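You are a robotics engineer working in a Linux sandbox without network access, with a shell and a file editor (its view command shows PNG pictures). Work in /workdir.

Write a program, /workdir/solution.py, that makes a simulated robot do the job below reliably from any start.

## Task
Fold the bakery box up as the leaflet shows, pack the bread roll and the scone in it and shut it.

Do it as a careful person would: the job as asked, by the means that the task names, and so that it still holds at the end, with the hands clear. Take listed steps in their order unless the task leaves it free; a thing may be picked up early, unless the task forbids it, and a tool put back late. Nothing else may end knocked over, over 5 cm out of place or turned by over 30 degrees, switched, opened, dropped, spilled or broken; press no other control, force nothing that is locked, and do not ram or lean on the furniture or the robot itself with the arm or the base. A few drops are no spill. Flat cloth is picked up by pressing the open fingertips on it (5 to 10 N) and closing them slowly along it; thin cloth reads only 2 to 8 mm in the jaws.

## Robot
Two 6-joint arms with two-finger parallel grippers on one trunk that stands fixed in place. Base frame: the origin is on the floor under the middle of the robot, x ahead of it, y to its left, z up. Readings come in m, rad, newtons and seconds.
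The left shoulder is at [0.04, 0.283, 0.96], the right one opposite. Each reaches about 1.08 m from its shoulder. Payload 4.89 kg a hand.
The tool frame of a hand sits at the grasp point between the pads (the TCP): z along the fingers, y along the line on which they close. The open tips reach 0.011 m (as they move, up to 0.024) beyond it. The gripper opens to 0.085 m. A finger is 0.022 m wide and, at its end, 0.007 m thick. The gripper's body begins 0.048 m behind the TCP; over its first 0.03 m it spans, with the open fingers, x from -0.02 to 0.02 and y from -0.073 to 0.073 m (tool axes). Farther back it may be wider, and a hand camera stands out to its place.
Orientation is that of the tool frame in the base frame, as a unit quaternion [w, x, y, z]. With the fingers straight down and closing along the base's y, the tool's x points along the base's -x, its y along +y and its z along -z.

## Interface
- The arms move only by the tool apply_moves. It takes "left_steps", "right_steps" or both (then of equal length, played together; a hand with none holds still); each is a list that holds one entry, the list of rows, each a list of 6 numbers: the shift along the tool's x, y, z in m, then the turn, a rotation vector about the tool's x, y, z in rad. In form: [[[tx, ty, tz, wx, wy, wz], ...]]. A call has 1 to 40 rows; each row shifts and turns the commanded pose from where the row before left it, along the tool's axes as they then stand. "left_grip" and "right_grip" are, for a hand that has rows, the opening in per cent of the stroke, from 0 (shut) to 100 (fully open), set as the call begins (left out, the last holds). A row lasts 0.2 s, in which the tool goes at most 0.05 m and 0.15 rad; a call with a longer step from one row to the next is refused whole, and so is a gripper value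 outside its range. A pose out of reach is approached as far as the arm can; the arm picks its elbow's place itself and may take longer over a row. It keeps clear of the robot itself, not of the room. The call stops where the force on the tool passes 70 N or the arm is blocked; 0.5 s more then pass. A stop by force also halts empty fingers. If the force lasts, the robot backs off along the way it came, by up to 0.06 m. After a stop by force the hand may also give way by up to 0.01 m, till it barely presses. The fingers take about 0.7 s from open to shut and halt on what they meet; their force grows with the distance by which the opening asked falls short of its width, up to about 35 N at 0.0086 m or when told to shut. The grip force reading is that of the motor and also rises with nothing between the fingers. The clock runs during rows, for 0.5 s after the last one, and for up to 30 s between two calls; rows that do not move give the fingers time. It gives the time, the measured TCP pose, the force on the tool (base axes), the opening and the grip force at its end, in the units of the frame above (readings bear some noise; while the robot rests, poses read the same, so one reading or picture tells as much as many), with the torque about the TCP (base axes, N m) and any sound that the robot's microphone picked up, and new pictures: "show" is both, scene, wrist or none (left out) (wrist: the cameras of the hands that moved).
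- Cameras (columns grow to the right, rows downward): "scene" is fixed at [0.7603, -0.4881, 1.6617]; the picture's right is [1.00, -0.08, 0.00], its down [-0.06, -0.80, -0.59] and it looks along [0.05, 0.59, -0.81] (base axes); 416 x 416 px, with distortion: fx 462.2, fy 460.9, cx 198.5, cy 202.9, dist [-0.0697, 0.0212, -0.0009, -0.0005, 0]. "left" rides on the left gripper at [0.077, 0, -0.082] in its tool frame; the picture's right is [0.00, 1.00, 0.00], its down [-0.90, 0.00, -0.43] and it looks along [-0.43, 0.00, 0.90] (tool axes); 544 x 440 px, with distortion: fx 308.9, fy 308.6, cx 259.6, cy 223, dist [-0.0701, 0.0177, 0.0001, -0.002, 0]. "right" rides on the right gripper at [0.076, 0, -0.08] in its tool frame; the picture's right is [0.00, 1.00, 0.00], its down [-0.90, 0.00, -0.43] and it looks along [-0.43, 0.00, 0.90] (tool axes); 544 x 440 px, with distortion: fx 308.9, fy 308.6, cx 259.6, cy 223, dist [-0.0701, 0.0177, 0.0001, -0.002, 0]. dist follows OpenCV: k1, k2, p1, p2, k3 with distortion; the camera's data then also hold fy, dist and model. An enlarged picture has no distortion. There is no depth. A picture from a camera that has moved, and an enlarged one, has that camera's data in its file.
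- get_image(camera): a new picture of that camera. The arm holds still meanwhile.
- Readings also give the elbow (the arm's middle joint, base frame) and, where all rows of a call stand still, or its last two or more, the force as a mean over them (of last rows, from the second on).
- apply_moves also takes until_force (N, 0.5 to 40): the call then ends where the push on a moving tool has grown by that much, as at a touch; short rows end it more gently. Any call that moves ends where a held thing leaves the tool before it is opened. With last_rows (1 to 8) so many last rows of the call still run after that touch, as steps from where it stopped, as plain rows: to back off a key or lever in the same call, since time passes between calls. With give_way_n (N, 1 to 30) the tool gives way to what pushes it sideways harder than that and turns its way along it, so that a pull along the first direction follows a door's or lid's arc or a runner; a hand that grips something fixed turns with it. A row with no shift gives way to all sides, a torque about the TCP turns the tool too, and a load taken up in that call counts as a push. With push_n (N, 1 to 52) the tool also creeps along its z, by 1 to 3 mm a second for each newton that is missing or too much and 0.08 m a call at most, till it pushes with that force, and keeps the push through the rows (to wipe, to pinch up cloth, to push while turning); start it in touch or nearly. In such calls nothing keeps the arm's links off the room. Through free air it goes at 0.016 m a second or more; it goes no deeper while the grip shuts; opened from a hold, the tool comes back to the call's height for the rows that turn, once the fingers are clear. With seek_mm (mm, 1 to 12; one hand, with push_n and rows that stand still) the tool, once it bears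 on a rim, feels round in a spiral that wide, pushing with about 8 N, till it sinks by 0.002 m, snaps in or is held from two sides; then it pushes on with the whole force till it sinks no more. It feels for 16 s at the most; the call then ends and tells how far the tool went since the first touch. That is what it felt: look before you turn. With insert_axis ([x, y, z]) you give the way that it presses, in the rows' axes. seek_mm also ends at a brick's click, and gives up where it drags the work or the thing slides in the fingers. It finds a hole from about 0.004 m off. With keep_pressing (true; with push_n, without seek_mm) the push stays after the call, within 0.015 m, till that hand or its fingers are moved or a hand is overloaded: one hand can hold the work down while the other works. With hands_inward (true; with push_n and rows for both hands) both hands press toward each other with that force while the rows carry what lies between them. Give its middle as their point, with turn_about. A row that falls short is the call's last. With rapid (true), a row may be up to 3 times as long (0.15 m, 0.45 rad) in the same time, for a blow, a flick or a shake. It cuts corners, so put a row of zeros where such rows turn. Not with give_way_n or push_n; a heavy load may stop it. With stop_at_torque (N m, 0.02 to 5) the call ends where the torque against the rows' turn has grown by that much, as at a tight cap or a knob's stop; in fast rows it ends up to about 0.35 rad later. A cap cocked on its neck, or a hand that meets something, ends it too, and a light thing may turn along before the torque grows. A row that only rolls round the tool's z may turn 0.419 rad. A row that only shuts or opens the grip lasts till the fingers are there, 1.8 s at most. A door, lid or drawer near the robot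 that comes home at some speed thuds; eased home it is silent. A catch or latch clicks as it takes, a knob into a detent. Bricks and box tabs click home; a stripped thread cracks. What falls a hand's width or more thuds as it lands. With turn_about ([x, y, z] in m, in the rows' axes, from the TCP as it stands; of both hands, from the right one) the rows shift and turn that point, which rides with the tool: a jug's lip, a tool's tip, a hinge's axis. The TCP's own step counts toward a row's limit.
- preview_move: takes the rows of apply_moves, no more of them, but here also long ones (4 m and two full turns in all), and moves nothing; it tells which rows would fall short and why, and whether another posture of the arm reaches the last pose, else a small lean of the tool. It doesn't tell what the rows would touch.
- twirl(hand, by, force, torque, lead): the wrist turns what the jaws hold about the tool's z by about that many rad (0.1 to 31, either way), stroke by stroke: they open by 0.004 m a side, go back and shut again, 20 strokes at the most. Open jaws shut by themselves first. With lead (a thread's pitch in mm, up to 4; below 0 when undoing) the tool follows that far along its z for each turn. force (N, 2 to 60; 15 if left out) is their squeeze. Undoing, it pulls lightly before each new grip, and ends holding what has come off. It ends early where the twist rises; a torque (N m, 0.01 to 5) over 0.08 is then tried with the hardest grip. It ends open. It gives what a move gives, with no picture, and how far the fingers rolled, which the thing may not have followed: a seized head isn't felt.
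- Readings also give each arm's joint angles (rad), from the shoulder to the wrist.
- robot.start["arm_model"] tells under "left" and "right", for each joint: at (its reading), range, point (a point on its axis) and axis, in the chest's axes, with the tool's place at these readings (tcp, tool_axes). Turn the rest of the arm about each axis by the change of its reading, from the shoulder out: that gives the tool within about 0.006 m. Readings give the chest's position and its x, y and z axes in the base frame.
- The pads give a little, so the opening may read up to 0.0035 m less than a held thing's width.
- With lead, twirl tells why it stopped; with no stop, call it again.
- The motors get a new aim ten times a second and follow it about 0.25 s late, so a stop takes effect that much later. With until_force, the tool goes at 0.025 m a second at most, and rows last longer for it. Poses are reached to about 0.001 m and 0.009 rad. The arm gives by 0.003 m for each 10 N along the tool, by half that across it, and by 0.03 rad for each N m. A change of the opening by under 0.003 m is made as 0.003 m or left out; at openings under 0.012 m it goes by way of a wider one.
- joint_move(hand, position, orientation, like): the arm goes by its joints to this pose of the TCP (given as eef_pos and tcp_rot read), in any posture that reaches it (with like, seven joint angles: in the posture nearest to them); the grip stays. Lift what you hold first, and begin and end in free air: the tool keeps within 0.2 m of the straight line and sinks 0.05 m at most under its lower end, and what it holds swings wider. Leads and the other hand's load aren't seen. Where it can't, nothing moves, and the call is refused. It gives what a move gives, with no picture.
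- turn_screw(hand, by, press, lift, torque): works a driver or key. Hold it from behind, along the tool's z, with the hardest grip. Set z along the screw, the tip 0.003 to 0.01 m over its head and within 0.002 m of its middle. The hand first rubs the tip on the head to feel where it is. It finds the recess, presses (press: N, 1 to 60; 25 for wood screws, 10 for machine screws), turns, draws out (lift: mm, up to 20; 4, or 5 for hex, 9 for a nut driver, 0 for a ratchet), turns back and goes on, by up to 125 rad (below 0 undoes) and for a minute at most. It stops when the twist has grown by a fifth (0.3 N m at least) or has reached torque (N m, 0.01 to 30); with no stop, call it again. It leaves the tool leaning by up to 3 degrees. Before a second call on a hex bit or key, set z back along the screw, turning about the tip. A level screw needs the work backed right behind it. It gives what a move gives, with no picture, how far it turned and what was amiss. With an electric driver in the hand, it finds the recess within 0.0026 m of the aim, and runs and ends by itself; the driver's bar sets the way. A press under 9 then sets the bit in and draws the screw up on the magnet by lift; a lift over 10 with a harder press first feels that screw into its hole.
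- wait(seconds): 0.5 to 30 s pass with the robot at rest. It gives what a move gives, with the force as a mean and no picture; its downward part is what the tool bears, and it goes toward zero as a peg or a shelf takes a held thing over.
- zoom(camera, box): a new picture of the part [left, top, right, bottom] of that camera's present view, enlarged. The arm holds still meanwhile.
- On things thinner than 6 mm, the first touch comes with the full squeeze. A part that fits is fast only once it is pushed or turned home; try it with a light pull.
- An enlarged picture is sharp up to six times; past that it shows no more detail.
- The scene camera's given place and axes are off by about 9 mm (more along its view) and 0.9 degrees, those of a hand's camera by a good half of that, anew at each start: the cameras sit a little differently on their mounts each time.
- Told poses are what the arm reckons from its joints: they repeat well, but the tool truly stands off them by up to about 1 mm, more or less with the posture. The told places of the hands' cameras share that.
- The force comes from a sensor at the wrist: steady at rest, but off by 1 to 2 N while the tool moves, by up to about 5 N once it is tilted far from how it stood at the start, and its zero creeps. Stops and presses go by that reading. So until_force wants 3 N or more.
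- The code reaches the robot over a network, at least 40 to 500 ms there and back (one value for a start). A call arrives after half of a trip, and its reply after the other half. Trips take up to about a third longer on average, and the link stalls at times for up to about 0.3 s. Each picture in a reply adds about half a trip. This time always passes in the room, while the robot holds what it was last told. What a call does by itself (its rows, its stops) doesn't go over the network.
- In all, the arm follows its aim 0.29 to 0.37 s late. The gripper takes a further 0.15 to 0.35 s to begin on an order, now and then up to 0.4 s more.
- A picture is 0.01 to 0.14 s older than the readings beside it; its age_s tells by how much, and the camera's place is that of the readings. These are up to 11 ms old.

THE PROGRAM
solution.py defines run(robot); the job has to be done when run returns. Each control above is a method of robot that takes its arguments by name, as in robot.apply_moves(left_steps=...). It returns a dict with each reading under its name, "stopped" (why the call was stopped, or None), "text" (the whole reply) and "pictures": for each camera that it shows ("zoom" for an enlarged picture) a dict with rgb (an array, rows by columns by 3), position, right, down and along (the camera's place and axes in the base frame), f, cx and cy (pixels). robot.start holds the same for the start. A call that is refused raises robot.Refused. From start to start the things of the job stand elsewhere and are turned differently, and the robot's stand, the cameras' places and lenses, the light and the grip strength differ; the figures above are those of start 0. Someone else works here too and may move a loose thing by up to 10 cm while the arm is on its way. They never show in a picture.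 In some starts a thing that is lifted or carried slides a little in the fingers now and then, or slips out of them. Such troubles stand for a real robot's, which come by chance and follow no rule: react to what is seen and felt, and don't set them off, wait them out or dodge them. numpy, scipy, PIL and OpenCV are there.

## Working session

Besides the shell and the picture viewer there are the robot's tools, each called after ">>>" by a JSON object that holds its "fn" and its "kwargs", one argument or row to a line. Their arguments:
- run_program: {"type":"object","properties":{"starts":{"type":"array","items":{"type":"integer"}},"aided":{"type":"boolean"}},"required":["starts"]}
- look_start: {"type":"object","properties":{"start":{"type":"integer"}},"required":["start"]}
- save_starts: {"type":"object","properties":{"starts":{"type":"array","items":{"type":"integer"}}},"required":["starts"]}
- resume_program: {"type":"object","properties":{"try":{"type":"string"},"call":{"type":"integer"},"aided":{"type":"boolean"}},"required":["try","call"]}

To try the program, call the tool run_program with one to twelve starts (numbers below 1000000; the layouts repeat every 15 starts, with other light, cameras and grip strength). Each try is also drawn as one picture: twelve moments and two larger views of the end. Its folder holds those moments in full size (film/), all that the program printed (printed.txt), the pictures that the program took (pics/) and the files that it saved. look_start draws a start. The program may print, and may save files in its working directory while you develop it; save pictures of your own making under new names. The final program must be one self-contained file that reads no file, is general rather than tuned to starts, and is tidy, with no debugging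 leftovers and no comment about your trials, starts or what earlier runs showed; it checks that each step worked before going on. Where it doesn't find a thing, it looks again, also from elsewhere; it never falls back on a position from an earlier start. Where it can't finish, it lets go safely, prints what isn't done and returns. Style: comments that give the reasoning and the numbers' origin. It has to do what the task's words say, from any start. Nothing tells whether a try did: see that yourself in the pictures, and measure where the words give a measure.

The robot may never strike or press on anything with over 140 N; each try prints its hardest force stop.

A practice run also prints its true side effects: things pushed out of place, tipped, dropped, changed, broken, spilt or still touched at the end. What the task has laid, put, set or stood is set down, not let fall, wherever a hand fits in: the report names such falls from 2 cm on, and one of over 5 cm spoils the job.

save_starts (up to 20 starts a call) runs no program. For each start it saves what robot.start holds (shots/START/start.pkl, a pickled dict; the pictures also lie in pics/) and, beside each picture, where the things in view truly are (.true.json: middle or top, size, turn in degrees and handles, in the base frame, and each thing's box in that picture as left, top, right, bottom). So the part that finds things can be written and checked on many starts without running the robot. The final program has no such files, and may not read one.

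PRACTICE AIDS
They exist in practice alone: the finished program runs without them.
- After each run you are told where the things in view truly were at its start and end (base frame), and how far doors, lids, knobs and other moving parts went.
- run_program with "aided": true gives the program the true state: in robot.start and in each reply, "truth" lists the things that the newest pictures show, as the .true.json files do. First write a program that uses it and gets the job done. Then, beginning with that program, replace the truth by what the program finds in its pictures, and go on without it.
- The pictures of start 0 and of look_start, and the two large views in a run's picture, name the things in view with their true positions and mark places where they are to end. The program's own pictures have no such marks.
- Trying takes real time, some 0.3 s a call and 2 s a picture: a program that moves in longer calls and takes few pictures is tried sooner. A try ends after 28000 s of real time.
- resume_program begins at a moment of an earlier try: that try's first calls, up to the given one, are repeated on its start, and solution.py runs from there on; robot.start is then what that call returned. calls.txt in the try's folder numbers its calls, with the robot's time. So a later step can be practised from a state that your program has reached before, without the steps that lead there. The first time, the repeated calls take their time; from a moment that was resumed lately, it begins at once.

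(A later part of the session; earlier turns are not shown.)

```bash
cd /workdir && sed -n 274,562p src/e_job.py
```

```text
        self.pastries = [place + error * Z for place in self.pastries]
        self.table_felt = True

    def lies_at(self, place, along, across):
        """Whether the flat blank's ends would lie within `along` and `across` the
        edge of where they do at `place`, which is given in the edge's frame."""
        ends = np.array([-190 * X, 190 * X])
        return np.all(np.abs(carry(inv(self.edge @ place) @ self.box, ends) - ends)[:, :2] < (along, across))

    def bring_to(self, place, along, across):
        for _ in range(6):
            if self.lies_at(place, along, across):
                return
            goal = self.edge @ place
            self.check(self.drag(blend(self.box, goal, 75 / max(75, gap(self.box, goal)[1]))))
        raise Trouble('the box does not slide to where it is wanted')

    def set_up(self):
        if self.stand is None:
            # The hand whose shoulder lies more in front of the box leads.
            self.lead = LEFT if yaw_of(self.edge) < -105 else RIGHT
            place, _ = self.choose_place(body_reach, [self.lead], [(OVERHANG, 0)])
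            spot = carry(self.edge, place[:3, 3])
            # The blank stays well on the table till the cameras can be trusted.
            self.bring_to(shift(place, y=40), 35, 30)
            self.calibrate()
            self.stand = pose((carry(inv(self.edge), spot)[0], OVERHANG, 0))
        self.bring_to(self.folding_place(), 15, 4)

    def folding_place(self):
        """Rocking the blank turns it by 2 degrees and draws it 2 mm toward the robot."""
        return shift(self.stand, y=-2) if self.angles else self.stand @ flat_pose(0, 0, 0, -2 * self.lead)

    def at_edge(self):
        return self.stand is not None and self.lies_at(self.folding_place(), 30, 10.5)

    # -------------------------------------------------------- folding the body

    def swing(self, hand, kind, start, end, others=lambda angle: {}):
        steps = np.linspace(start, end, 2 + int(abs(end - start) / 7))
        self.hands.go(hand, *[push(hand, kind, angle, others(angle)) for angle in steps], step=10, rest=2)

    def press(self, hand, where, depth, opening, height=110):
        """Bring the tips over where(hand, 0) and press them down by `depth`."""
        if self.hands.aim(-hand)[2, 3] > 170:  # it has just had a look
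            self.park(-hand)
        self.hands.reach(hand, where(hand, 20), height, grip=opening)
        self.hands.go(hand, where(hand, 5), where(hand, -depth), step=6, rest=1)

    def back_wall(self):
        """The back wall lies on the table, out of a finger's reach. One hand rocks
        the blank over the edge, the other goes in behind the wall and keeps it up
        while the floor is laid down again."""
        hands, holder, hand = self.hands, self.lead, -self.lead
        entry = push(hand, 'back', 0, rock=45, clear=20)
        self.press(holder, clamp, 5, 62)
        hands.reach(hand, shift(entry, hand * 90), 0, grip=0)
        hands.go(holder, *[clamp(holder, -5, rock) for rock in np.linspace(0, 45, 12)], step=4, rest=2)
        hands.go(hand, entry, push(hand, 'back', 0, rock=45, clear=9), step=20, rest=2)
        rocks = np.linspace(45, 0, 13)
        hands.together({holder: [clamp(holder, rock / 15 - 8, rock) for rock in rocks],
                        hand: [push(hand, 'back', 70 * (1 - rock / 45), rock=rock) for rock in rocks]}, rest=2)
        # The clamp is in the wall's way from 85 degrees on. A first set lets the
        # wall stand while the holder changes to a flatter hold.
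        self.swing(hand, 'back', 70, 82)
        hands.wait(5)
        self.swing(hand, 'back', 82, 55)
        hands.go(hand, push(hand, 'back', 45, clear=14))
        hands.go(holder, clamp(holder, 30))
        self.press(holder, low_pin, 9, 68, 0)
        self.swing(hand, 'back', 55, 155)
        hands.wait(12)
        self.swing(hand, 'back', 155, 80)
        self.angles.update({'back': 83, 'lid': -16, ('back ear', LEFT): -7, ('back ear', RIGHT): -7})
        hands.go(hand, shift(hands.aim(hand), hand * 100, 10, 40))
        hands.go(holder, low_pin(holder, 15))
        self.check(holder, 'back', 'lid')

    def front_wall(self):
        """The front wall overhangs the table, so a finger gets under it."""
        hands, hand = self.hands, self.lead
        start = push(hand, 'front', 0)
        hands.reach(hand, shift(start, hand * 60, -32, 110), 110, grip=0)
        self.press(-hand, side_pin, 9, 50)
        hands.go(hand, shift(start, 0, -32, 60), shift(start, 0, -32, -28), shift(start, 0, -5, -28))
        hands.go(hand, start, step=8, rest=2)
        self.swing(hand, 'front', 0, 150)
        hands.wait(12)
        self.swing(hand, 'front', 150, 70)
        self.angles.update({'front': 85, ('front ear', LEFT): -7, ('front ear', RIGHT): -7})
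        hands.go(hand, shift(hands.aim(hand), 0, -15, 60), shift(hands.aim(hand), hand * 80, -15, 80))
        self.check(-hand, 'front')

    def hold_side(self, hand):
        self.press(hand, straddle, 9, 30)

    def ease_front(self, hand):
        """A push on an ear tips its wall inward by some 7 degrees, and past square the ear
        catches in the floor's slot. Drawn out to 72 degrees, the front wall stays at 77."""
        self.hands.reach(hand, behind_front(hand, -34), 110, grip=0)
        self.hands.go(hand, behind_front(hand, -53), behind_front(hand, -42), step=5)
        self.angles['front'] = 77

    def ear(self, hand, kind):
        hands, wall = self.hands, kind.split()[0]

        def walls(angle):
            # The finger takes the ear along a rising path, to keep it off the floor.
            return {wall: np.interp(angle, (0, 70), (self.angles[wall], min(self.angles[wall], 74)))}

        hands.reach(hand, beside_ear(hand, kind, walls(0), True), 120, grip=0)
        hands.go(hand, beside_ear(hand, kind, walls(0), False), push(hand, kind, 0, walls(0)), step=15)
        self.swing(hand, kind, 0, 152, walls)
        hands.wait(5)
        self.swing(hand, kind, 152, 65, walls)
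        self.angles[kind, hand] = 88
        hands.go(hand, back_off(hands.aim(hand), 70))

    def straighten(self, hand, kind):
        """Bending the ears lets the walls sag outward. A wall under 84 degrees
        holds its ears so high that a side can't roll over them."""
        hands, start = self.hands, min(self.angles[kind], 82) - 20
        x, y, z = {'front': (20, -30, 50), 'back': (110, 10, 30)}[kind]
        away = shift(push(hand, kind, start), hand * x, y, z)
        hands.reach(hand, away, 120, grip=0)
        hands.go(hand, push(hand, kind, start))
        self.swing(hand, kind, start, 95)
        hands.wait(3)
        self.swing(hand, kind, 95, start)
        self.angles[kind] = 85
        hands.go(hand, away, shift(away, hand * 190 - away[0, 3], -away[1, 3], 40))  # round the lid's wing

    def raise_side(self, hand):
        """Lift the side by its overhanging corner, push it up against the ears
        and roll the inner wall over them."""
        # The finger, 22 mm wide, has to pass the table's edge and still reach under the corner, at y = -46.
        hands, edge = self.hands, -carry(inv(self.edge) @ self.box, hand * 200 * X)[1]
        y = np.clip(edge - 17, -47, -43)
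        hands.reach(hand, shift(beside_side(hand, y - 7), z=42), 110, grip=0)
        if not hands.go(hand, beside_side(hand, y - 7), step=5, until=6):
            raise Trouble("a finger meets the table's edge")
        hands.go(hand, beside_side(hand, y), under_side(hand, 0, y, 30, 8), step=6, turn=4, rest=1)
        lift = [(10, y, 30, 8), (20, y, 33, 8), (28, -40, 38, 6), (37, -20, 43, 3)]
        hands.go(hand, *[under_side(hand, *key) for key in lift], behind_side(hand, 45, 0, 28, 45, 0), step=10, rest=1)
        hands.go(hand, behind_side(hand, 50, 0, 28, 45, 48), grip=48, step=8, rest=2)
        over = [(60, 0, 32, 45), (75, 0, 36, 45), (90, 0, 38, 45), (90, 15, 38, 45), (90, 30, 36, 45),
                (90, 45, 34, 45), (90, 60, 32, 45), (90, 75, 30, 45), (90, 90, 29, 45), (90, 100, 31, 40),
                (90, 110, 35, 35), (90, 122, 42, 25)]
        hands.go(hand, *[behind_side(hand, *key, 48) for key in over], step=8, rest=2)

    def catch_side(self, hand):
        """A side that didn't lock stands half up. The outer finger pushes it
        upright before the inner one rolls it over the ears again."""
        hands, (around, opening) = self.hands, around_side(hand, 75, 40)
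        hands.reach(hand, cupping(hand, 165, 40), 120, grip=85)
        hands.go(hand, cupping(hand, 135, 16), cupping(hand, 105, 22), around, step=8, rest=1)
        hands.grip(hand, opening)  # only now, or the outer finger would shove the box
        for roll, outward in ((95, 38), (110, 33), (122, 25)):
            self.pinch(hand, roll, outward)

    def pinch(self, hand, roll, outward, lift=0):
        around, opening = around_side(hand, roll, outward)
        self.hands.go(hand, shift(around, z=lift), grip=opening, step=4, turn=3, rest=3)

    def close_side(self, hand):
        """Pinch the double wall shut; True if it closes to its full 6.3 mm. From 163 degrees on
        the tab scrapes over the floor, and a pad that dragged the wall down would wedge it.
        So the inner pad rises meanwhile, and where the tab stalls it lets go and begins anew."""
        for roll, outward in ((135, 20), (145, 12), (155, 4)):
            self.pinch(hand, roll, outward)
        for _ in range(4):
            self.pinch(hand, 161, 0)
            self.pinch(hand, 174, 6, 3)
            self.pinch(hand, 180, 0, 3)
            self.hands.grip(hand, 3)
            if self.hands.opening(hand) < 8:
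                return True
        return False

    def lock_side(self, hand, clicks):
        """Close the double wall and press its top down on the ears. Friction alone would keep it
        up for a while, so only a click, beyond the `clicks` so far, tells that the tab is in its slot."""
        hands = self.hands
        closed = self.close_side(hand)
        if closed and hands.clicks == clicks:  # the pads wipe the inner wall down
            hands.go(hand, shift(around_side(hand, 180, 0)[0], z=-8), grip=7, step=2, rest=2)
            hands.grip(hand, 3)
        hands.grip(hand, min(85, hands.opening(hand) + 24))
        hands.rise(hand, 105)
        if closed and hands.clicks == clicks:
            self.press(hand, on_top, 5, 0, 0)
            if hands.clicks == clicks:
                hands.go(hand, on_top(hand, -8), rest=3)
            hands.rise(hand, 105)
        self.closings[hand] += closed
        if hands.clicks > clicks or self.closings[hand] > 2:  # pressed home three times, it has no click left
            self.clicked.add(hand)
        # A side that is left loose springs back half way.
        self.angles.update(side_angles(hand, 90, 180) if closed else side_angles(hand, 52, 110))

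    def fold_ears(self, hand):
        self.hold_side(-hand)
        if self.bent('front', 81):
            self.ease_front(hand)
        for kind in ('back ear', 'front ear'):
            if self.angles[kind, hand] < 72:
                self.ear(hand, kind)
        self.hands.rise(-hand, 110)
        self.check(hand, *UPRIGHT, *EARS)

    def fold_side(self, hand):
        clicks = self.hands.clicks
        self.clicked.discard(hand)
        self.hold_side(-hand)
        if not self.locked(-hand):
            for wall in UPRIGHT:
                self.straighten(hand, wall)
        if self.bent(('outer', hand), 20):
            self.catch_side(hand)
        else:
            self.raise_side(hand)
        self.lock_side(hand, clicks)
        self.hands.rise(-hand, 110)
        self.check(hand, *UPRIGHT, *side_angles(hand, 0, 0))

    def bent(self, crease, angle):
        return self.angles.get(crease, 0) > angle

    def locked(self, side):
        return side in self.clicked and self.bent(('outer', side), 78)

    # ------------------------------------------------------------------ packing

    def pastries_in(self, view, place, reach):
        """The pastries that a view shows round a place, nearest first; all in the box's frame."""
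        found = [carry(inv(self.box), spot) for spot in find_pastries(view, carry(self.box, place), reach)]
        return sorted(found, key=lambda spot: np.linalg.norm(spot - place))

    def free_spot(self):
        """The first place in the box that leaves room for a pastry and the inner finger."""
        def shortfall(spot):
            x, y, turn = spot
            finger = (x, y) - np.sign(x) * 33 * rot(Z, turn)[:2, 0]
            return max([0] + [need - np.linalg.norm(other[:2] - point)
                              for other in self.packed for point, need in (((x, y), 54), (finger, 35))])

        spot = min(SPOTS, key=shortfall)
        if shortfall(spot) < 5:  # the other pastry slides aside by so much
            return spot
        # It has slipped into the middle, and has to be moved first.
        self.pastries.append(carry(self.box, self.packed.pop()))
        return SPOTS[0]

    def grasp_angles(self, hand, place, others):
        """The turn and lean to take a pastry with: as upright as the arm's reach
        allows, and with the gripper clear of the card and the other pastry."""
        card = rim(np.eye(4), self.angles)
        # Obstacles, how far the gripper reaches out at their height, and the room that it needs from there.
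        obstacles = [(card, 44, 12), (card[card[:, 2] > 70], 70, 25), (np.reshape(others, (-1, 3)), 46, 52)]

        def cost(choice):
            turn, forward = choice
            jaws = np.linspace(-1, 1, 9)[:, None] * rot(Z, turn)[:2, 0]
            crowded = sum(room - cdist(place[:2] + out * jaws, points[:, :2]).min(initial=room)
                          for points, out, room in obstacles)
            return (sum(self.strain(hand, self.box @ holding(place, z, *choice)) for z in (10, 90))
                    + forward / 30 + abs(turn) / 300 + crowded / 8)

        return min(((turn, forward) for turn in range(-90, 91, 15) for forward in (0, 8, 16, 24, 32)), key=cost)

    def pick(self, hand):
        """Take the first of the loose pastries by its sides; False if it isn't in the fingers."""
        hands, place = self.hands, carry(inv(self.box), self.pastries[0])
        height = 225 if np.linalg.norm(place - 80 * Y) < 220 else 140  # over the open lid, if that is near
        view = self.look(hand, self.pastries.pop(0), height + 75, (0, 50, -50, 100, -100, 150, -150),
                         (0, 12, 25), height)
        found = [spot for spot in self.pastries_in(view, place, 140)
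                 if all(np.linalg.norm((spot - other)[:2]) > 30 for other in self.packed)]
        if not found:
            return False
        place = found[0]
        self.pastries.insert(0, carry(self.box, place))
        turn, forward = self.grasp_angles(hand, place, found[1:] + self.packed)
        over = partial(holding, place, turn=turn, forward=forward)
        hands.reach(hand, over(85), height, grip=78)
        if not self.pastries_in(self.picture(hand), place, 14):  # it has been moved meanwhile
            return False
        # The open tips feel for the board or the table, except where the knuckles would meet the walls.
        lowest = SET_HEIGHT if np.all(np.abs(place[:2]) < (160, 130)) else 3
```

```bash
cd /workdir && cat src/d_poses.py; cat src/b_robot.py
```

```text
# ------------------------------------------------------- where the fingers go
# The leans were chosen with the gripper's outline so that nothing but a
# fingertip meets the card. A negative height is a press: the arm gives by
# 1 mm for about 2.5 N.

OVERHANG = 22  # while the body is folded, the table's edge lies this far in front of the box's middle
UPRIGHT = {'front': 85, 'back': 83}  # where the walls come to rest after their first bend
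EARS = [(kind, side) for kind in ('back ear', 'front ear') for side in NAME]
LID_UP = {'back': 90, 'lid': 0}      # the lid, while it is held

# A shut hand pushes a panel round. Per crease angle: the spot on the panel,
# where the gripper's body lies from there and where its camera does.
PUSHES = {
    'back': [(45, (45, 91), (0.71, 0.48, 0.5), (0, -0.7, 0.7)),
             (65, (45, 93), (0.71, 0.46, 0.52), (0, -0.9, 0.4)),
             (90, (45, 93), (0.68, 0.4, 0.6), -Y),
             (120, (45, 93), (0.62, 0.35, 0.7), -Y),
             (146, (45, 93), (0.66, 0.25, 0.7), -Y)],
    'front': [(0, (40, -90), (0, -0.55, 0.83), X),
              (45, (40, -90), (0.05, -0.55, 0.83), X),
              (90, (45, -93), (0.25, -0.4, 0.88), X),
              (146, (48, -93), (0.45, -0.2, 0.87), X)],
    'front ear': [(0, (108, -66), (0.3, -0.28, 0.91), -Y),
                  (160, (108, -66), (0.35, -0.2, 0.91), -Y)],
    'back ear': [(0, (112, 67), (0.6, -0.15, 0.78), (1, -0.3, 0)),
                 (90, (110, 65), (0.56, -0.2, 0.8), -Y),
                 (160, (108, 65), (0.42, -0.3, 0.85), -Y)],
    'wing': [(0, (104, 163), (0.8, -0.1, 0.59), -Y),
             (90, (104, 163), (0.8, -0.25, 0.55), -Y),
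             (165, (104, 163), (0.6, -0.6, 0.53), -Y)]}


def rocked(angle):
    """The blank, tipped forward over the table's edge."""
    return hinge(-OVERHANG * Y, X, angle)


def push(hand, kind, angle, others={}, rock=0, clear=0):
    """The shut fingers against a panel that stands at `angle`."""
    keys = np.array([np.hstack(key) for key in PUSHES[kind]])
    key = np.array([np.interp(angle + rock, keys[:, 0], column) for column in keys.T])
    name = kind if kind in PANELS else (kind, hand)
    panel = rocked(rock) @ folded({**others, name: angle})[name]
    return touch(panel, (hand * key[1], key[2]), lean(hand, key[3:6], key[6:9]), clear=clear)


def beside_ear(hand, kind, walls, far):
    """The shut fingers 17 mm off an ear's outer face. Coming from `far` above,
    they keep 30 mm further out at the back, where the lid's wing stands."""
    return shift(push(hand, kind, 0, walls), *((hand * 30 * far, 20) if kind == 'back ear' else (0, -17)))


def behind_front(hand, y):
    """The shut fingers inside the front wall, 10 mm below its top."""
    return tip((hand * 45, y, WALL - 10), lean(hand, (0.35, -0.1, 0.93), X))


def tilted(hand, outward=0, forward=0, camera=-Y):
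    """Tool axes that lean to the hand's own side and toward the front wall."""
    return lean(hand, (np.tan(outward * DEG), -np.tan(forward * DEG), 1), camera)


def clamp(hand, height, rock=0):
    """The tips on the floor, one each side of the table's edge, 62 mm apart:
    turning them about the edge rocks the blank."""
    return rocked(rock) @ tip((hand * 20, -10, CARD + height), tilted(hand, 20, camera=-X), 62, -11 * X)


def low_pin(hand, height):
    """The tips, 68 mm apart, holding the floor down from under the back wall's sweep."""
    return tip((0, -3, CARD + height), tilted(hand, 0, 45), 68, 11 * X)


def side_pin(hand, height):
    """The tips, 50 mm apart, holding the floor down beside the front wall's sweep."""
    return tip((hand * 42, 10, CARD + height), tilted(hand, 0, 10), 50, 11 * X)


def straddle(hand, height):
    """The tips, 30 mm apart, holding the box down either side of a side crease."""
    return tip((hand * 78.3, -5, CARD + height), tilted(hand, 0, 5.7), 30, 11 * X)


def under_side(hand, angle, y, outward, forward):
    """The shut fingers under a side panel's front corner, which overhangs the
    table. It rides on their flank, 33 mm above the tips."""
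    return tip((hand * (74.5 + 111.3 * np.cos(angle * DEG)), y, 111.3 * np.sin(angle * DEG) - 33),
               tilted(hand, outward, forward))


def beside_side(hand, y):
    """The shut fingers, nearly upright, just off that corner."""
    return tip((hand * 203, y, -30), tilted(hand, 20, 8))


def behind_side(hand, outer, roll, radius, outward, opening):
    """One fingertip against the inner wall, `radius` from its crease."""
    panel = folded(side_angles(hand, outer, roll))['inner', hand]
    return touch(panel, (hand * (INNER_X + radius), 0), tilted(hand, outward), opening, fingers=(hand,))


def around_side(hand, roll, outward):
    """Pose and opening with one pad on the rolled-over inner wall, 41 mm from
    its crease, and the other 1 mm off the outer wall."""
    spot = carry(folded(side_angles(hand, 90, roll))['inner', hand], (hand * (INNER_X + 41), 0, -CARD / 2))
    opening = (82.45 - hand * spot[0]) / np.cos(outward * DEG)
    return tip(spot, tilted(hand, outward), opening, hand * opening / 2 * Y), opening


def cupping(hand, x, z):
    """The open jaws round a side that has sprung back half way, by the outer fingertip."""
    return tip((hand * x, 0, z), tilted(hand, 40), 85, -hand * 42.5 * Y)


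def on_top(hand, height):
    """The shut fingers on the middle of a side wall's top."""
    return tip((hand * 78, 0, CARD + WALL + height), DOWN)


# The roll is a dome, which slides out of the jaws unless they take it by its foot.
GRIP_HEIGHT = 5
SET_HEIGHT = 13  # with the tips this high, the knuckles just clear the walls
OVER_WALL = 85   # and this high, a pastry passes 20 mm over them
# Places in the box, with the jaws' turn, that keep a pastry off the wings and the flap.
SPOTS = [(-28, 14, 0), (31, -4, 22), (-31, -4, -22), (31, 16, -22), (-31, 16, 22)]


def holding(place, height, turn, forward=0, opening=52):
    """The jaws astride a pastry at `place`, with the tips' lowest corners at
    `height`. A leaning hand goes further over, to bring those corners to the middle."""
    R, low = rot(Z, turn) @ tilted(RIGHT, 0, forward), 11 * np.sin(forward * DEG)
    return tip((*place[:2] - low * R[:2, 0], height + low), R, opening)


def tips_height(T):
    """The `height` of such a pose."""
    return carry(T, tip_length(52) * Z)[2] - 11 * abs(T[2, 0])


def inside(place):
    return abs(place[0]) < 65 and abs(place[1]) < 42


def astride_lid(hand, height, y, outward):
    """The fingers either side of the upright lid, `height` above its crease."""
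    return tip((hand * (25 + outward / 5), 51 + y, CARD / 2 + WALL + height + outward / 12),
               tilted(hand, outward, camera=X))


def astride_flap(hand, lid, flap):
    """The fingers, 6 mm apart, either side of the flap, from its far end."""
    panel = folded({**LID_UP, 'lid': lid, 'flap': flap})['flap']
    return tip(carry(panel, (hand * 25, FLAP_Y + 16, 0)), axes(-panel[:3, 1], hand * X), 6)


RIM_OPENING = 30


def on_rim(hand, height, overlap=7):
    """The tips on the front half of a side wall's top, reaching `overlap` over its outer edge; the
    wing comes down 8 mm inside that. Leaning out by 21 degrees keeps the gripper out of the flap's
    way. With more lean, tips that slide would wedge the box aside, whose friction angle is 24."""
    return tip((hand * 81.45, -20, CARD + WALL + height), tilted(hand, 21, camera=X), RIM_OPENING, (overlap - 11) * X)


def before_flap(hand, lid):
    """The side of the shut fingers against the far edge of the flap, at its usual 55 degrees.
    That angle is hard to see from above, so the tips reach 26 mm further down."""
    edge = carry(folded({**LID_UP, 'lid': lid, 'flap': 55})['flap'], (hand * 20, FLAP_Y + 48, 0))
    return tip(edge - (0, 13, 26), tilted(hand, camera=X))


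TUCK_OPENING = 46  # so wide that the back finger stays off the lid while the front one bends the flap


def tucking(hand, forward):
    """Axes of the hand that shuts the lid, and the sign of its front finger."""
    R = tilted(hand, 0, forward, X)
    return R, -np.sign(R[1, 1])


def wiping(hand, y, z):
    R, front = tucking(hand, 0)
    return tip((hand * 20, y, z), R, TUCK_OPENING, front * (TUCK_OPENING / 2 + 3.5) * Y)


def on_flap(hand, lid, flap):
    """The front finger on the flap's outer face, 27 mm from its crease. Once the
    flap is bent past square, this lean puts the back finger on the lid."""
    R, front = tucking(hand, max(-4, lid - 59))
    panel = folded({**LID_UP, 'lid': lid, 'flap': flap})['flap']
    return touch(panel, (hand * 20, FLAP_Y + 27), R, TUCK_OPENING, fingers=(front,))


def on_lid(hand, lid, inset, forward):
    """The back finger on the lid, `inset` from the flap's crease."""
    R, front = tucking(hand, forward)
    spot = carry(folded({**LID_UP, 'lid': lid})['lid'], (hand * 20, FLAP_Y - inset, -CARD / 2))
    return tip(spot, R, TUCK_OPENING, -front * TUCK_OPENING / 2 * Y)


def body_reach(lead):
    """The poses that ask most of the arms while the body is folded."""
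    poses = [(-lead, shift(push(-lead, 'back', 0, rock=45, clear=20), -lead * 90)), (lead, clamp(lead, -5, 45)),
             (lead, shift(push(lead, 'front', 0), 0, -32, -28))]
    for hand in NAME:
        poses += [(hand, shift(beside_ear(hand, kind, UPRIGHT, True), z=60)) for kind in ('back ear', 'front ear')]
        poses += [(hand, beside_side(hand, -52)), (hand, under_side(hand, 0, -44, 30, 8))]
    return poses + [(-lead, shift(push(-lead, 'front', 62), -lead * 20, -30, 50))]


def lid_reach(packer, lead):
    """The same while one hand packs the box and the hand `lead` shuts it."""
    poses = [(-lead, astride_lid(-lead, 155, 35, 25)), (lead, astride_lid(lead, 155, 35, 0)),
             (lead, astride_flap(lead, -30, 112)), (lead, wiping(lead, 102, 200)),
             (packer, holding(SPOTS[0], 200, 0))]
    for hand in NAME:
        poses += [(hand, shift(push(hand, 'wing', 0, LID_UP, clear=14), hand * 40)),
                  (hand, back_off(push(hand, 'wing', 70, LID_UP), 70))]
    return poses


# --------------------------------------------------------------------- the arms

class Arm:
    """Kinematics of one arm, to judge poses before they are asked for."""
    JOINTS = [0, 1, 3, 4, 5, 6]  # the readings' third joint is fixed

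    def __init__(self, start, hand):
        model, chest = start['arm_model'][NAME[hand]], np.array(start['chest position'])
        self.home, self.range = (np.array(model[key])[self.JOINTS] for key in ('at', 'range'))
        self.points = (np.array(model['point'])[self.JOINTS] + chest) * 1000
        self.axes = np.array([unit(axis) for axis in np.array(model['axis'])[self.JOINTS]])
        self.tool = pose((model['tcp'] + chest) * 1000, axes(model['tool_axes'][2], np.array(model['tool_axes'][0])))

    def forward(self, q):
        """The tool's pose, and the joints' places and axes, at the angles q."""
        M, points, directions = np.eye(4), [], []
        for point, axis, angle in zip(self.points, self.axes, q - self.home):
            M = M @ hinge(point, axis, angle / DEG)
            points.append(carry(M, point))
            directions.append(M[:3, :3] @ axis)
        return M @ self.tool, np.array(points), np.array(directions)

    def solve(self, T):
        """Joint angles for a tool pose in the arm's starting posture, and what
        is missed (mm, with a turn counted at a lever of 300 mm)."""
        q = self.home.copy()
        for _ in range(40):
            now, points, directions = self.forward(q)
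            miss = np.r_[T[:3, 3] - now[:3, 3], 300 * now[:3, :3] @ turn_between(now, T)]
            if np.linalg.norm(miss) < 0.2:
                break
            J = np.r_[np.cross(directions, now[:3, 3] - points).T, 300 * directions.T]
            step = J.T @ np.linalg.solve(J @ J.T + 100 * np.eye(6), miss)
            q += step * min(1, 0.5 / np.abs(step).max())
            q[:5] = np.clip(q[:5], *self.range[:5].T)
            q[5] = (q[5] + np.pi) % (2 * np.pi) - np.pi
        return q, np.linalg.norm(miss)

    def strain(self, T, walls=()):
        """0 for a comfortable pose, about 1 for one on the verge of failing:
        the elbow nearly straight or folded, the wrist near its end or its
        singular posture, or the forearm near the trunk or a wall."""
        q, miss = self.solve(T)
        if miss > 1:
            return 10
        points = self.forward(q)[1][2:]
        # The robot keeps its wrists about 70 mm from the part of its trunk at x < 160, z < 780.
        trunk = np.hypot(np.maximum(points[:, 0] - 160, 0), np.maximum(points[:, 2] - 780, 0)).min()
        # The links and their housings reach 45 mm from the joints.
        room = min((offset - (points @ normal).max() - 45 for normal, offset in walls), default=np.inf)
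        # At an elbow bend of 159 degrees the wrist meets the shoulder.
        over = [(40 - q[2] / DEG) / 25, (q[2] / DEG - 149) / 9, (abs(q[5]) / DEG - 155) / 18,
                (0.55 - abs(np.sin(q[4]))) / 0.3, (110 - trunk) / 45, (60 - room) / 45]
        return np.sum(np.maximum(over, 0) ** 2)


class Hands:
    """Moves the hands through poses given in `frame` (the box's pose in the
    base frame) and keeps track of what they were last told."""

    def __init__(self, robot):
        self.robot = robot
        self.reading = robot.start
        self.arm = {hand: Arm(robot.start, hand) for hand in NAME}
        self.frame = np.eye(4)
        self.told = {hand: self.measured(hand) for hand in NAME}
        self.clicks = 0

    def note(self, reply):
        if 'left_eef_pos' in reply:
            self.reading = reply
        self.clicks += 'click' in str(reply.get('heard'))
        return reply

    def measured(self, hand):
        w, x, y, z = self.reading[NAME[hand] + '_tcp_rot']
        return pose(np.array(self.reading[NAME[hand] + '_eef_pos']) * 1000,
                    Rotation.from_quat([x, y, z, w]).as_matrix())

    def at(self, hand):
        return inv(self.frame) @ self.measured(hand)

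    def aim(self, hand):
        return inv(self.frame) @ self.told[hand]

    def force(self, hand):
        key = NAME[hand] + '_mean force'
        return self.frame[:3, :3].T @ self.reading.get(key, self.reading[NAME[hand] + '_contact_force'])

    def opening(self, hand):
        return self.reading[NAME[hand] + '_gripper_width'] * 1000

    def squeeze(self, hand):
        return self.reading[NAME[hand] + '_finger_force']

    def wait(self, seconds):
        self.note(self.robot.wait(seconds=seconds))

    def rows(self, paths, step, turn):
        """The hands' paths, cut into rows of at most `step` and `turn` that
        pass the waypoints together."""
        rows = {hand: [self.told[hand]] for hand in paths}
        for i in range(max(map(len, paths.values()))):
            legs = {hand: (rows[hand][-1], path[min(i, len(path) - 1)]) for hand, path in paths.items()}
            count = int(max(np.max(np.divide(gap(*leg), (step, turn))) for leg in legs.values()) + 0.999) or 1
            for hand, leg in legs.items():
                rows[hand] += [blend(*leg, (k + 1) / count) for k in range(count)]
        return {hand: poses[1:] for hand, poses in rows.items()}

    def together(self, paths, step=40, turn=7.5, grips=None, rest=0, until=None, carrying=False):
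        """Play {hand: poses}, then stand still for `rest` rows. Returns False
        where the move ends early, at a touch of `until` N or because what is
        being carried is lost."""
        paths = {hand: [self.frame @ T for T in path] for hand, path in paths.items()}
        rows = {hand: poses + poses[-1:] * rest for hand, poses in self.rows(paths, step, turn).items()}
        hitches = 0
        while any(rows.values()):
            call = {'until_force': until} if until else {}
            for hand, poses in rows.items():
                steps = [inv(A) @ B for A, B in zip([self.told[hand]] + poses, poses[:40])]
                call[NAME[hand] + '_steps'] = [[[*map(float, S[:3, 3] / 1000), *map(float, turn_between(np.eye(4), S))]
                                                for S in steps]]
                if grips and hand in grips:
                    call[NAME[hand] + '_grip'] = float(np.clip(grips[hand] / 0.85, 0, 100))
                self.told[hand] = poses[:40][-1]
            stopped, grips = self.note(self.robot.apply_moves(**call))['stopped'], None
            if not stopped:
                rows = {hand: poses[40:] for hand, poses in rows.items()}
                continue
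            # A stop sets both hands' aims to where they stand.
            meant, self.told = self.told, {hand: self.measured(hand) for hand in NAME}
            let_go = 'left the tool' in stopped
            if (let_go and carrying) or (until and 'as much as was asked' in stopped):
                return False
            hitches += 1
            if not let_go or hitches > 3:
                raise Trouble(stopped)
            # Card that leaves the fingertips stops the call as well. That is meant to
            # happen, so go on from there, with the other hand pressing as before.
            done = int(stopped.split('row ')[1].split()[0]) - 1
            rows = self.rows({hand: rows[hand][done:] if hand in rows else [meant[hand]] for hand in NAME},
                             step + 1, turn + 0.5)
        for hand in paths:
            distance, angle = gap(self.measured(hand), self.told[hand])
            if distance > 3 + np.linalg.norm(self.force(hand)) / 2 or angle > 10:
                self.told[hand] = self.measured(hand)  # an arm that falls short takes its aim with it
            if distance > 25 or angle > 10:
                raise Trouble(f'the {NAME[hand]} hand falls {distance:.0f} mm short of a pose')
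        return True

    def go(self, hand, *path, grip=None, **how):
        return self.together({hand: path}, grips=None if grip is None else {hand: grip}, **how)

    def grip(self, hand, opening, **how):
        return self.go(hand, self.aim(hand), grip=opening, rest=5, **how)

    def rise(self, hand, height):
        if self.aim(hand)[2, 3] < height - 1:
            self.go(hand, shift(self.aim(hand), z=height - self.aim(hand)[2, 3]))

    def travel(self, hand, goal, **how):
        """Straight through free air. The tool turns as it would if the joints
        went evenly, so that the wrist never has to pass its end."""
        arm, start = self.arm[hand], self.aim(hand)
        q0 = np.array(self.reading[NAME[hand] + '_joint angles'])[Arm.JOINTS]
        q1, miss = arm.solve(self.frame @ goal)
        if miss > 1:
            raise Trouble(f'a pose is out of the {NAME[hand]} arm\'s reach')
        count = int(np.abs(q1 - q0)[3:].max() / 0.5) + 1
        path = [pose(blend(start, goal, t)[:3, 3], self.frame[:3, :3].T @ arm.forward(q0 + (q1 - q0) * t)[0][:3, :3])
                for t in np.arange(1, count) / count]
        return self.go(hand, *path, goal, **how)

    def reach(self, hand, goal, height, **how):
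        """Up to `height`, across and down to the goal."""
        self.rise(hand, height)
        self.travel(hand, shift(goal, z=max(0, height - goal[2, 3])), **how)
        if goal[2, 3] < height:
            self.go(hand, goal)
```

```bash
cd /workdir && cat dev/hooks.py dev/cfg.py dev/over.py; cat src/f_run.py; ls runs | tail -30; ls /tmp/*.py
```

```text
# ================================================================ DEV HOOKS
import pickle, traceback, sys, time, glob
exec(open('/workdir/dev/cfg.py').read())
EDGES={0:(45,458),4:(45,498),5:(0,500),7:(0,600),8:(0,600),9:(0,650),**{k:(0,550) for k in (1,2,3,6,13)},**{k:(0,400) for k in (10,11,12,14)}}
TN={'front wall':'front','back wall':'back','lid':'lid','tuck flap':'flap'}
for _s,_n in NAME.items():
    for _k,_t in (('front ear','front ear'),('back ear','back ear'),('outer','outer wall'),('top','wall top'),('inner','inner wall'),('wing','lid wing')): TN[_n+' '+_t]=(_k,_s)
def short(k): return {'front':'F','back':'B'}.get(k,k) if isinstance(k,str) else 'lr'[k[1]>0]+{'front ear':'fe','back ear':'be','outer':'o','top':'t','inner':'i','wing':'w'}[k[0]]
def fm(v,n=0): return ' '.join('%.*f'%(n,x) for x in v)
def fa(a,brief=True): return ' '.join('%s%.0f'%(short(k),v) for k,v in sorted(a.items(),key=lambda kv:short(kv[0])) if abs(v)>1.6 and not (brief and k[0] in('front ear','back ear','outer','top','inner') and abs(v-90)<2.5))
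def fp(T): return '(%.1f %.1f %.1f y%.1f)'%(*T[:3,3],yaw_of(T))
class Spy:
    def __init__(s,robot):
        s.Refused=robot.Refused; s.r=robot; s.start=dict(robot.start); s.truth={}; s.n=0; s.out=open('trace.txt','w'); s.job=None; s.t=robot.start['time_s']; s.take(robot.start); s.shots=[]; s.prev={}; s.cpu=time.process_time()
    def take(s,rep):
        t=rep.get('truth'); s.fresh=set()
        for th in (t['things'] if isinstance(t,dict) else t or []): s.truth[th['name']]=th; s.fresh.add(th['name'])
    def box(s):
        b=s.truth.get('bakery box'); return b and flat_pose(b['centre'][0]*1000,b['centre'][1]*1000,740,b['yaw'])
    def angles(s): return {TN[k[11:]]:v['now'] for k,v in s.truth.items() if k[11:] in TN and 'now' in v}
    def pastries(s): return {k:np.array(s.truth[k]['centre'])*1000 for k in ('bread roll','scone') if k in s.truth}
    def keep(s,states,st):
        try: states.append(pickle.loads(pickle.dumps(st))); pickle.dump(states,open('states.pkl','wb'))
        except Exception as e: s.log('  # no state',repr(e))
    def log(s,*a): print(*a,file=s.out,flush=True)
    def __getattr__(s,name):
        def call(**k):
            cpu=time.process_time()-s.cpu
            rep=getattr(s.r,name)(**k); s.n+=1; s.take(rep); s.t=rep.get('time_s',s.t); J=s.job; H=J.hands
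            f=sys._getframe(1); st=[]
            while f:
                if isinstance(f.f_locals.get('self'),Job) and f.f_code.co_name not in('<lambda>',) and f.f_lineno<HOOK_LINE: st.append('%s:%d'%(f.f_code.co_name,f.f_lineno-JOB_LINE))
                f=f.f_back
            o='%d %.0f %s %s'%(s.n,s.t,{'apply_moves':'','get_image':'PIC'}.get(name,name),'>'.join(st[::-1][-3:]))
            if 'left_eef_pos' in rep:
                H.reading=rep
                for h in NAME:
                    F=H.force(h)
                    if NAME[h]+'_steps' in k or np.linalg.norm(F)>3 or (name=='wait' and 44<H.opening(h)<61 and 'squeeze' in o): o+=' %s[%s] F[%s] w%.1f/%.1f'%('LR'[h>0],fm(carry(H.at(h),tip_length(H.opening(h))*Z)),fm(F,1),H.opening(h),H.squeeze(h))
            if s.box() is not None:
                cur={'a':fa({k:v for k,v in s.angles().items()})+''.join(' ~'+short(TN[k[11:]]) for k in s.truth if k[11:] in TN and k not in s.fresh and 'bakery box' in s.fresh and abs(s.truth[k]['now'])>1.6),'b':fp(inv(H.frame)@s.box())+('' if not s.truth['bakery box']['tilt'] else 't%s'%s.truth['bakery box']['tilt']),'p':' '.join(fm(v) +';' for v in s.pastries().values())}
                o+=' | '+' '.join(v for kk,v in cur.items() if s.prev.get(kk)!=v or kk=='a'); s.prev=cur
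                if 'bakery box' not in s.fresh: o+=' (old)'
            if rep.get('heard'): o+=' !!'+str(rep['heard'])
            if rep.get('stopped'): o+=' STOP '+rep['stopped']
            if cpu>2: o+=' cpu%.0f'%cpu
            s.log(o); s.cpu=time.process_time()
            return rep
        return call
class DevJob(Job):
    def picture(s,hand):
        S=s.hands.robot; v=super().picture(hand); f=sys._getframe(1); st=[]
        while f:
            if isinstance(f.f_locals.get('self'),Job): st.append(f.f_code.co_name)
            f=f.f_back
        S.shots.append(dict(n=S.n,hand=hand,step=s.step,stack=st,opening=s.hands.opening(hand),mount=s.mounts[hand].copy(),box=s.box.copy(),angles=dict(s.angles),edge=s.edge,tool=s.hands.measured(hand),
            true_box=S.box(),true_angles=S.angles(),pastries=S.pastries(),fresh=set(S.fresh),truth=dict(S.truth)))
        pickle.dump(S.shots,open('shots.pkl','wb'))
        return v
    def state(s):
        return dict({k:v for k,v in s.__dict__.items() if k not in('hands','edge_view')},H={k:v for k,v in s.hands.__dict__.items() if k not in('robot','reading','arm')},arms={h:a.__dict__ for h,a in s.hands.arm.items()},truth=s.hands.robot.truth,n=s.hands.robot.n)
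    def attempt(s,what,action):
        S=s.hands.robot; i=[p[0] for p in s.plan()].index(what) if what in [p[0] for p in s.plan()] else -1; shaken=action==s.take_stock
        if i>LAST: raise KeyboardInterrupt
        if what in s.seen: print('look:' if shaken else 'again:',what,'call',S.n,fa(s.angles),'| true',fa(S.angles()))
        def logged():
            try: action()
            except (Trouble,S.Refused): raise
            except Exception: S.log(traceback.format_exc()); print('BUG'); raise
        s.seen.add(what); s.step=i; S.log('=====',i,what,'(look)' if shaken else ''); ok=super().attempt(what,logged)
        S.keep(S.states,dict(t=S.t,state=s.state())); S.log('== done',i,'call',S.n,'box',fp(s.box),fa(s.angles)); return ok
exec(open('/workdir/dev/over.py').read())
def run(robot):
    S=Spy(robot); first=0
    if 'arm_model' not in S.start: S.start={**pickle.load(open('/workdir/shots/14/start.pkl','rb')),**S.start}
    J=DevJob(S); S.job=J
    J.step=0; exact=True; J.seen=set(); S.states=[]
    if robot.start['time_s']>0.5:
        FROM,SCRIPT=RESUMES[min(RESUMES,key=lambda t:abs(t-robot.start['time_s']))]
        ST=pickle.load(open(glob.glob('/workdir/runs/'+FROM.replace('/','_start'))[0]+'/states.pkl','rb'))
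        hit=[st for st in ST if st['t']<robot.start['time_s']+0.35][-1]; exact=abs(hit['t']-robot.start['time_s'])<0.35
        st=dict(hit['state']); J.hands.__dict__.update(st.pop('H')); [J.hands.arm[h].__dict__.update(d) for h,d in st.pop('arms').items()]; S.truth={**st.pop('truth'),**S.truth}; S.n=st.pop('n'); J.__dict__.update(st); print('resumed',exact)
        if 'told' not in hit['state']['H']: J.hands.told={h:J.hands.measured(h) for h in NAME}
        if 'clicked' not in st: J.clicked={h for h in NAME if J.bent(('outer',h),78)}
        if not exact and 'told' in hit['state']['H']:
            J.hands.told={h:J.hands.measured(h) for h in NAME}; J.hands.frame=shift(S.box(),z=J.box[2,3]-740); J.angles={k:v for k,v in S.angles().items() if abs(v)>2}
    what=''; J.seen=set()
    try:
        if robot.start['time_s']>0.5 and SCRIPT: SCRIPT(J,S)
        left=J.work()
        if left: J.retreat()
        print('LEFT %s'%left[0] if left else 'ALL DONE','t=%.0f'%S.t,fa(S.angles()))
    except KeyboardInterrupt: print('STOPPED t=%.0f'%S.t,fa(S.angles()))
    except Trouble as e:
        print('TROUBLE in',what,':',e,'t=%.0f call %d'%(S.t,S.n),fa(S.angles())); S.log(traceback.format_exc())
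    except Exception as e:
        print('BUG in',what,repr(e)[:200]); S.log(traceback.format_exc())
LAST=99
RESUMES={976:('058/166',None)}
# truth overrides for the parts of vision that aren't written yet
class DevJob(DevJob):
    def true_edge(s):
        c=s.hands.robot.box()[:3,3] if not hasattr(s,'E') else None
        if c is not None:
            best=min(range(15),key=lambda k:np.linalg.norm(LAY[k]-c[:2])); a,d=EDGES[best]; s.E=flat_pose(0,0,740,a-90)@pose(d*Y)
        return s.E
    def report(s,what):
        S=s.hands.robot
        if S.box() is None: return
        e=inv(s.true_edge())@s.edge if s.edge is not None else np.eye(4)
        e=e@pose(carry(inv(s.edge),s.box[:3,3])[0]*X) if s.edge is not None else e
        S.log('  #',what,'box err',fp(inv(S.box())@s.box),'edge err %.1f z%.1f y%.2f'%(e[1,3],e[2,3],yaw_of(e)))
    def survey(s):
        S=s.hands.robot; S.box() is None or s.true_edge(); super().survey(); s.report('survey'); S.log('  # pastries',np.round(s.pastries),'walls',s.walls)
    def calibrate(s):
        super().calibrate(); s.report('calibrate'); s.hands.robot.log('  # mounts',[(m[:3,3].round(1),(turn_between(np.eye(4),m)/DEG).round(2)) for m in s.mounts.values()])
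    def locate(s,view,moved=()):
        S=s.hands.robot; ok=super().locate(view,moved); T=S.angles()
        q=borne_out(view,s.box,s.angles)
        S.log('  # locate',ok,'q%.2f'%q,*([] if S.box() is None else ['err',fp(inv(S.box())@s.box),' '.join('%s%.0f/%.0f'%(short(k),v,T.get(k,999)) for k,v in s.angles.items() if abs(v-T.get(k,999))>3)]))
        return ok
    def pastries_in(s,view,place,reach):
        S=s.hands.robot; f=super().pastries_in(view,place,reach); P=[carry(inv(s.box),q) for q in S.pastries().values()]
        S.log('  # pastries reach',reach,'seen',[fm(p[:2]) for p in f],'true',[fm(p) for p in P]); return f
EXTRA=('straight','side','wing','shut')
import json
LAY={}
for k in range(15):
    for f in glob.glob(f'/workdir/shots/{k}/pics/*.true.json'):
        for t in json.load(open(f))['things']:
            if t['name']=='bakery box': LAY[k]=np.array(t['centre'][:2])*1000


def run(robot):
    job = Job(robot)
    left = job.work()
    if left:
        job.retreat()
        print('Not done: ' + '; '.join(left) + '.')
    else:
        print('The box is folded, packed and shut.')
056_start145
057_start150
057_start151
057_start152
057_start153
057_start154
057_start155
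057_start156
057_start158
057_start159
057_start161
057_start162
057_start163
058_start165
058_start166
058_start168
058_start169
058_start171
058_start172
058_start173
058_start174
058_start175
058_start176
058_start177
058_start179
060_start166
061_start166
062_start166
063_start166
064_start166
/tmp/a.py
/tmp/b1.py
/tmp/b2.py
/tmp/b3.py
/tmp/e1.py
/tmp/e2.py
/tmp/e3.py
/tmp/e4.py
/tmp/e5.py
/tmp/ed.py
/tmp/g1.py
/tmp/k1.py
/tmp/k2.py
/tmp/k3.py
/tmp/t.py
/tmp/t1.py
/tmp/t10.py
/tmp/t11.py
/tmp/t12.py
/tmp/t13.py
/tmp/t14.py
/tmp/t15.py
/tmp/t16.py
/tmp/t2.py
/tmp/t3.py
/tmp/t4.py
/tmp/t5.py
/tmp/t6.py
/tmp/t7.py
/tmp/t8.py
/tmp/t9.py
/tmp/u1.py
/tmp/u2.py
/tmp/u3.py
/tmp/u4.py
/tmp/u5.py
/tmp/u6.py
/tmp/u7.py
```

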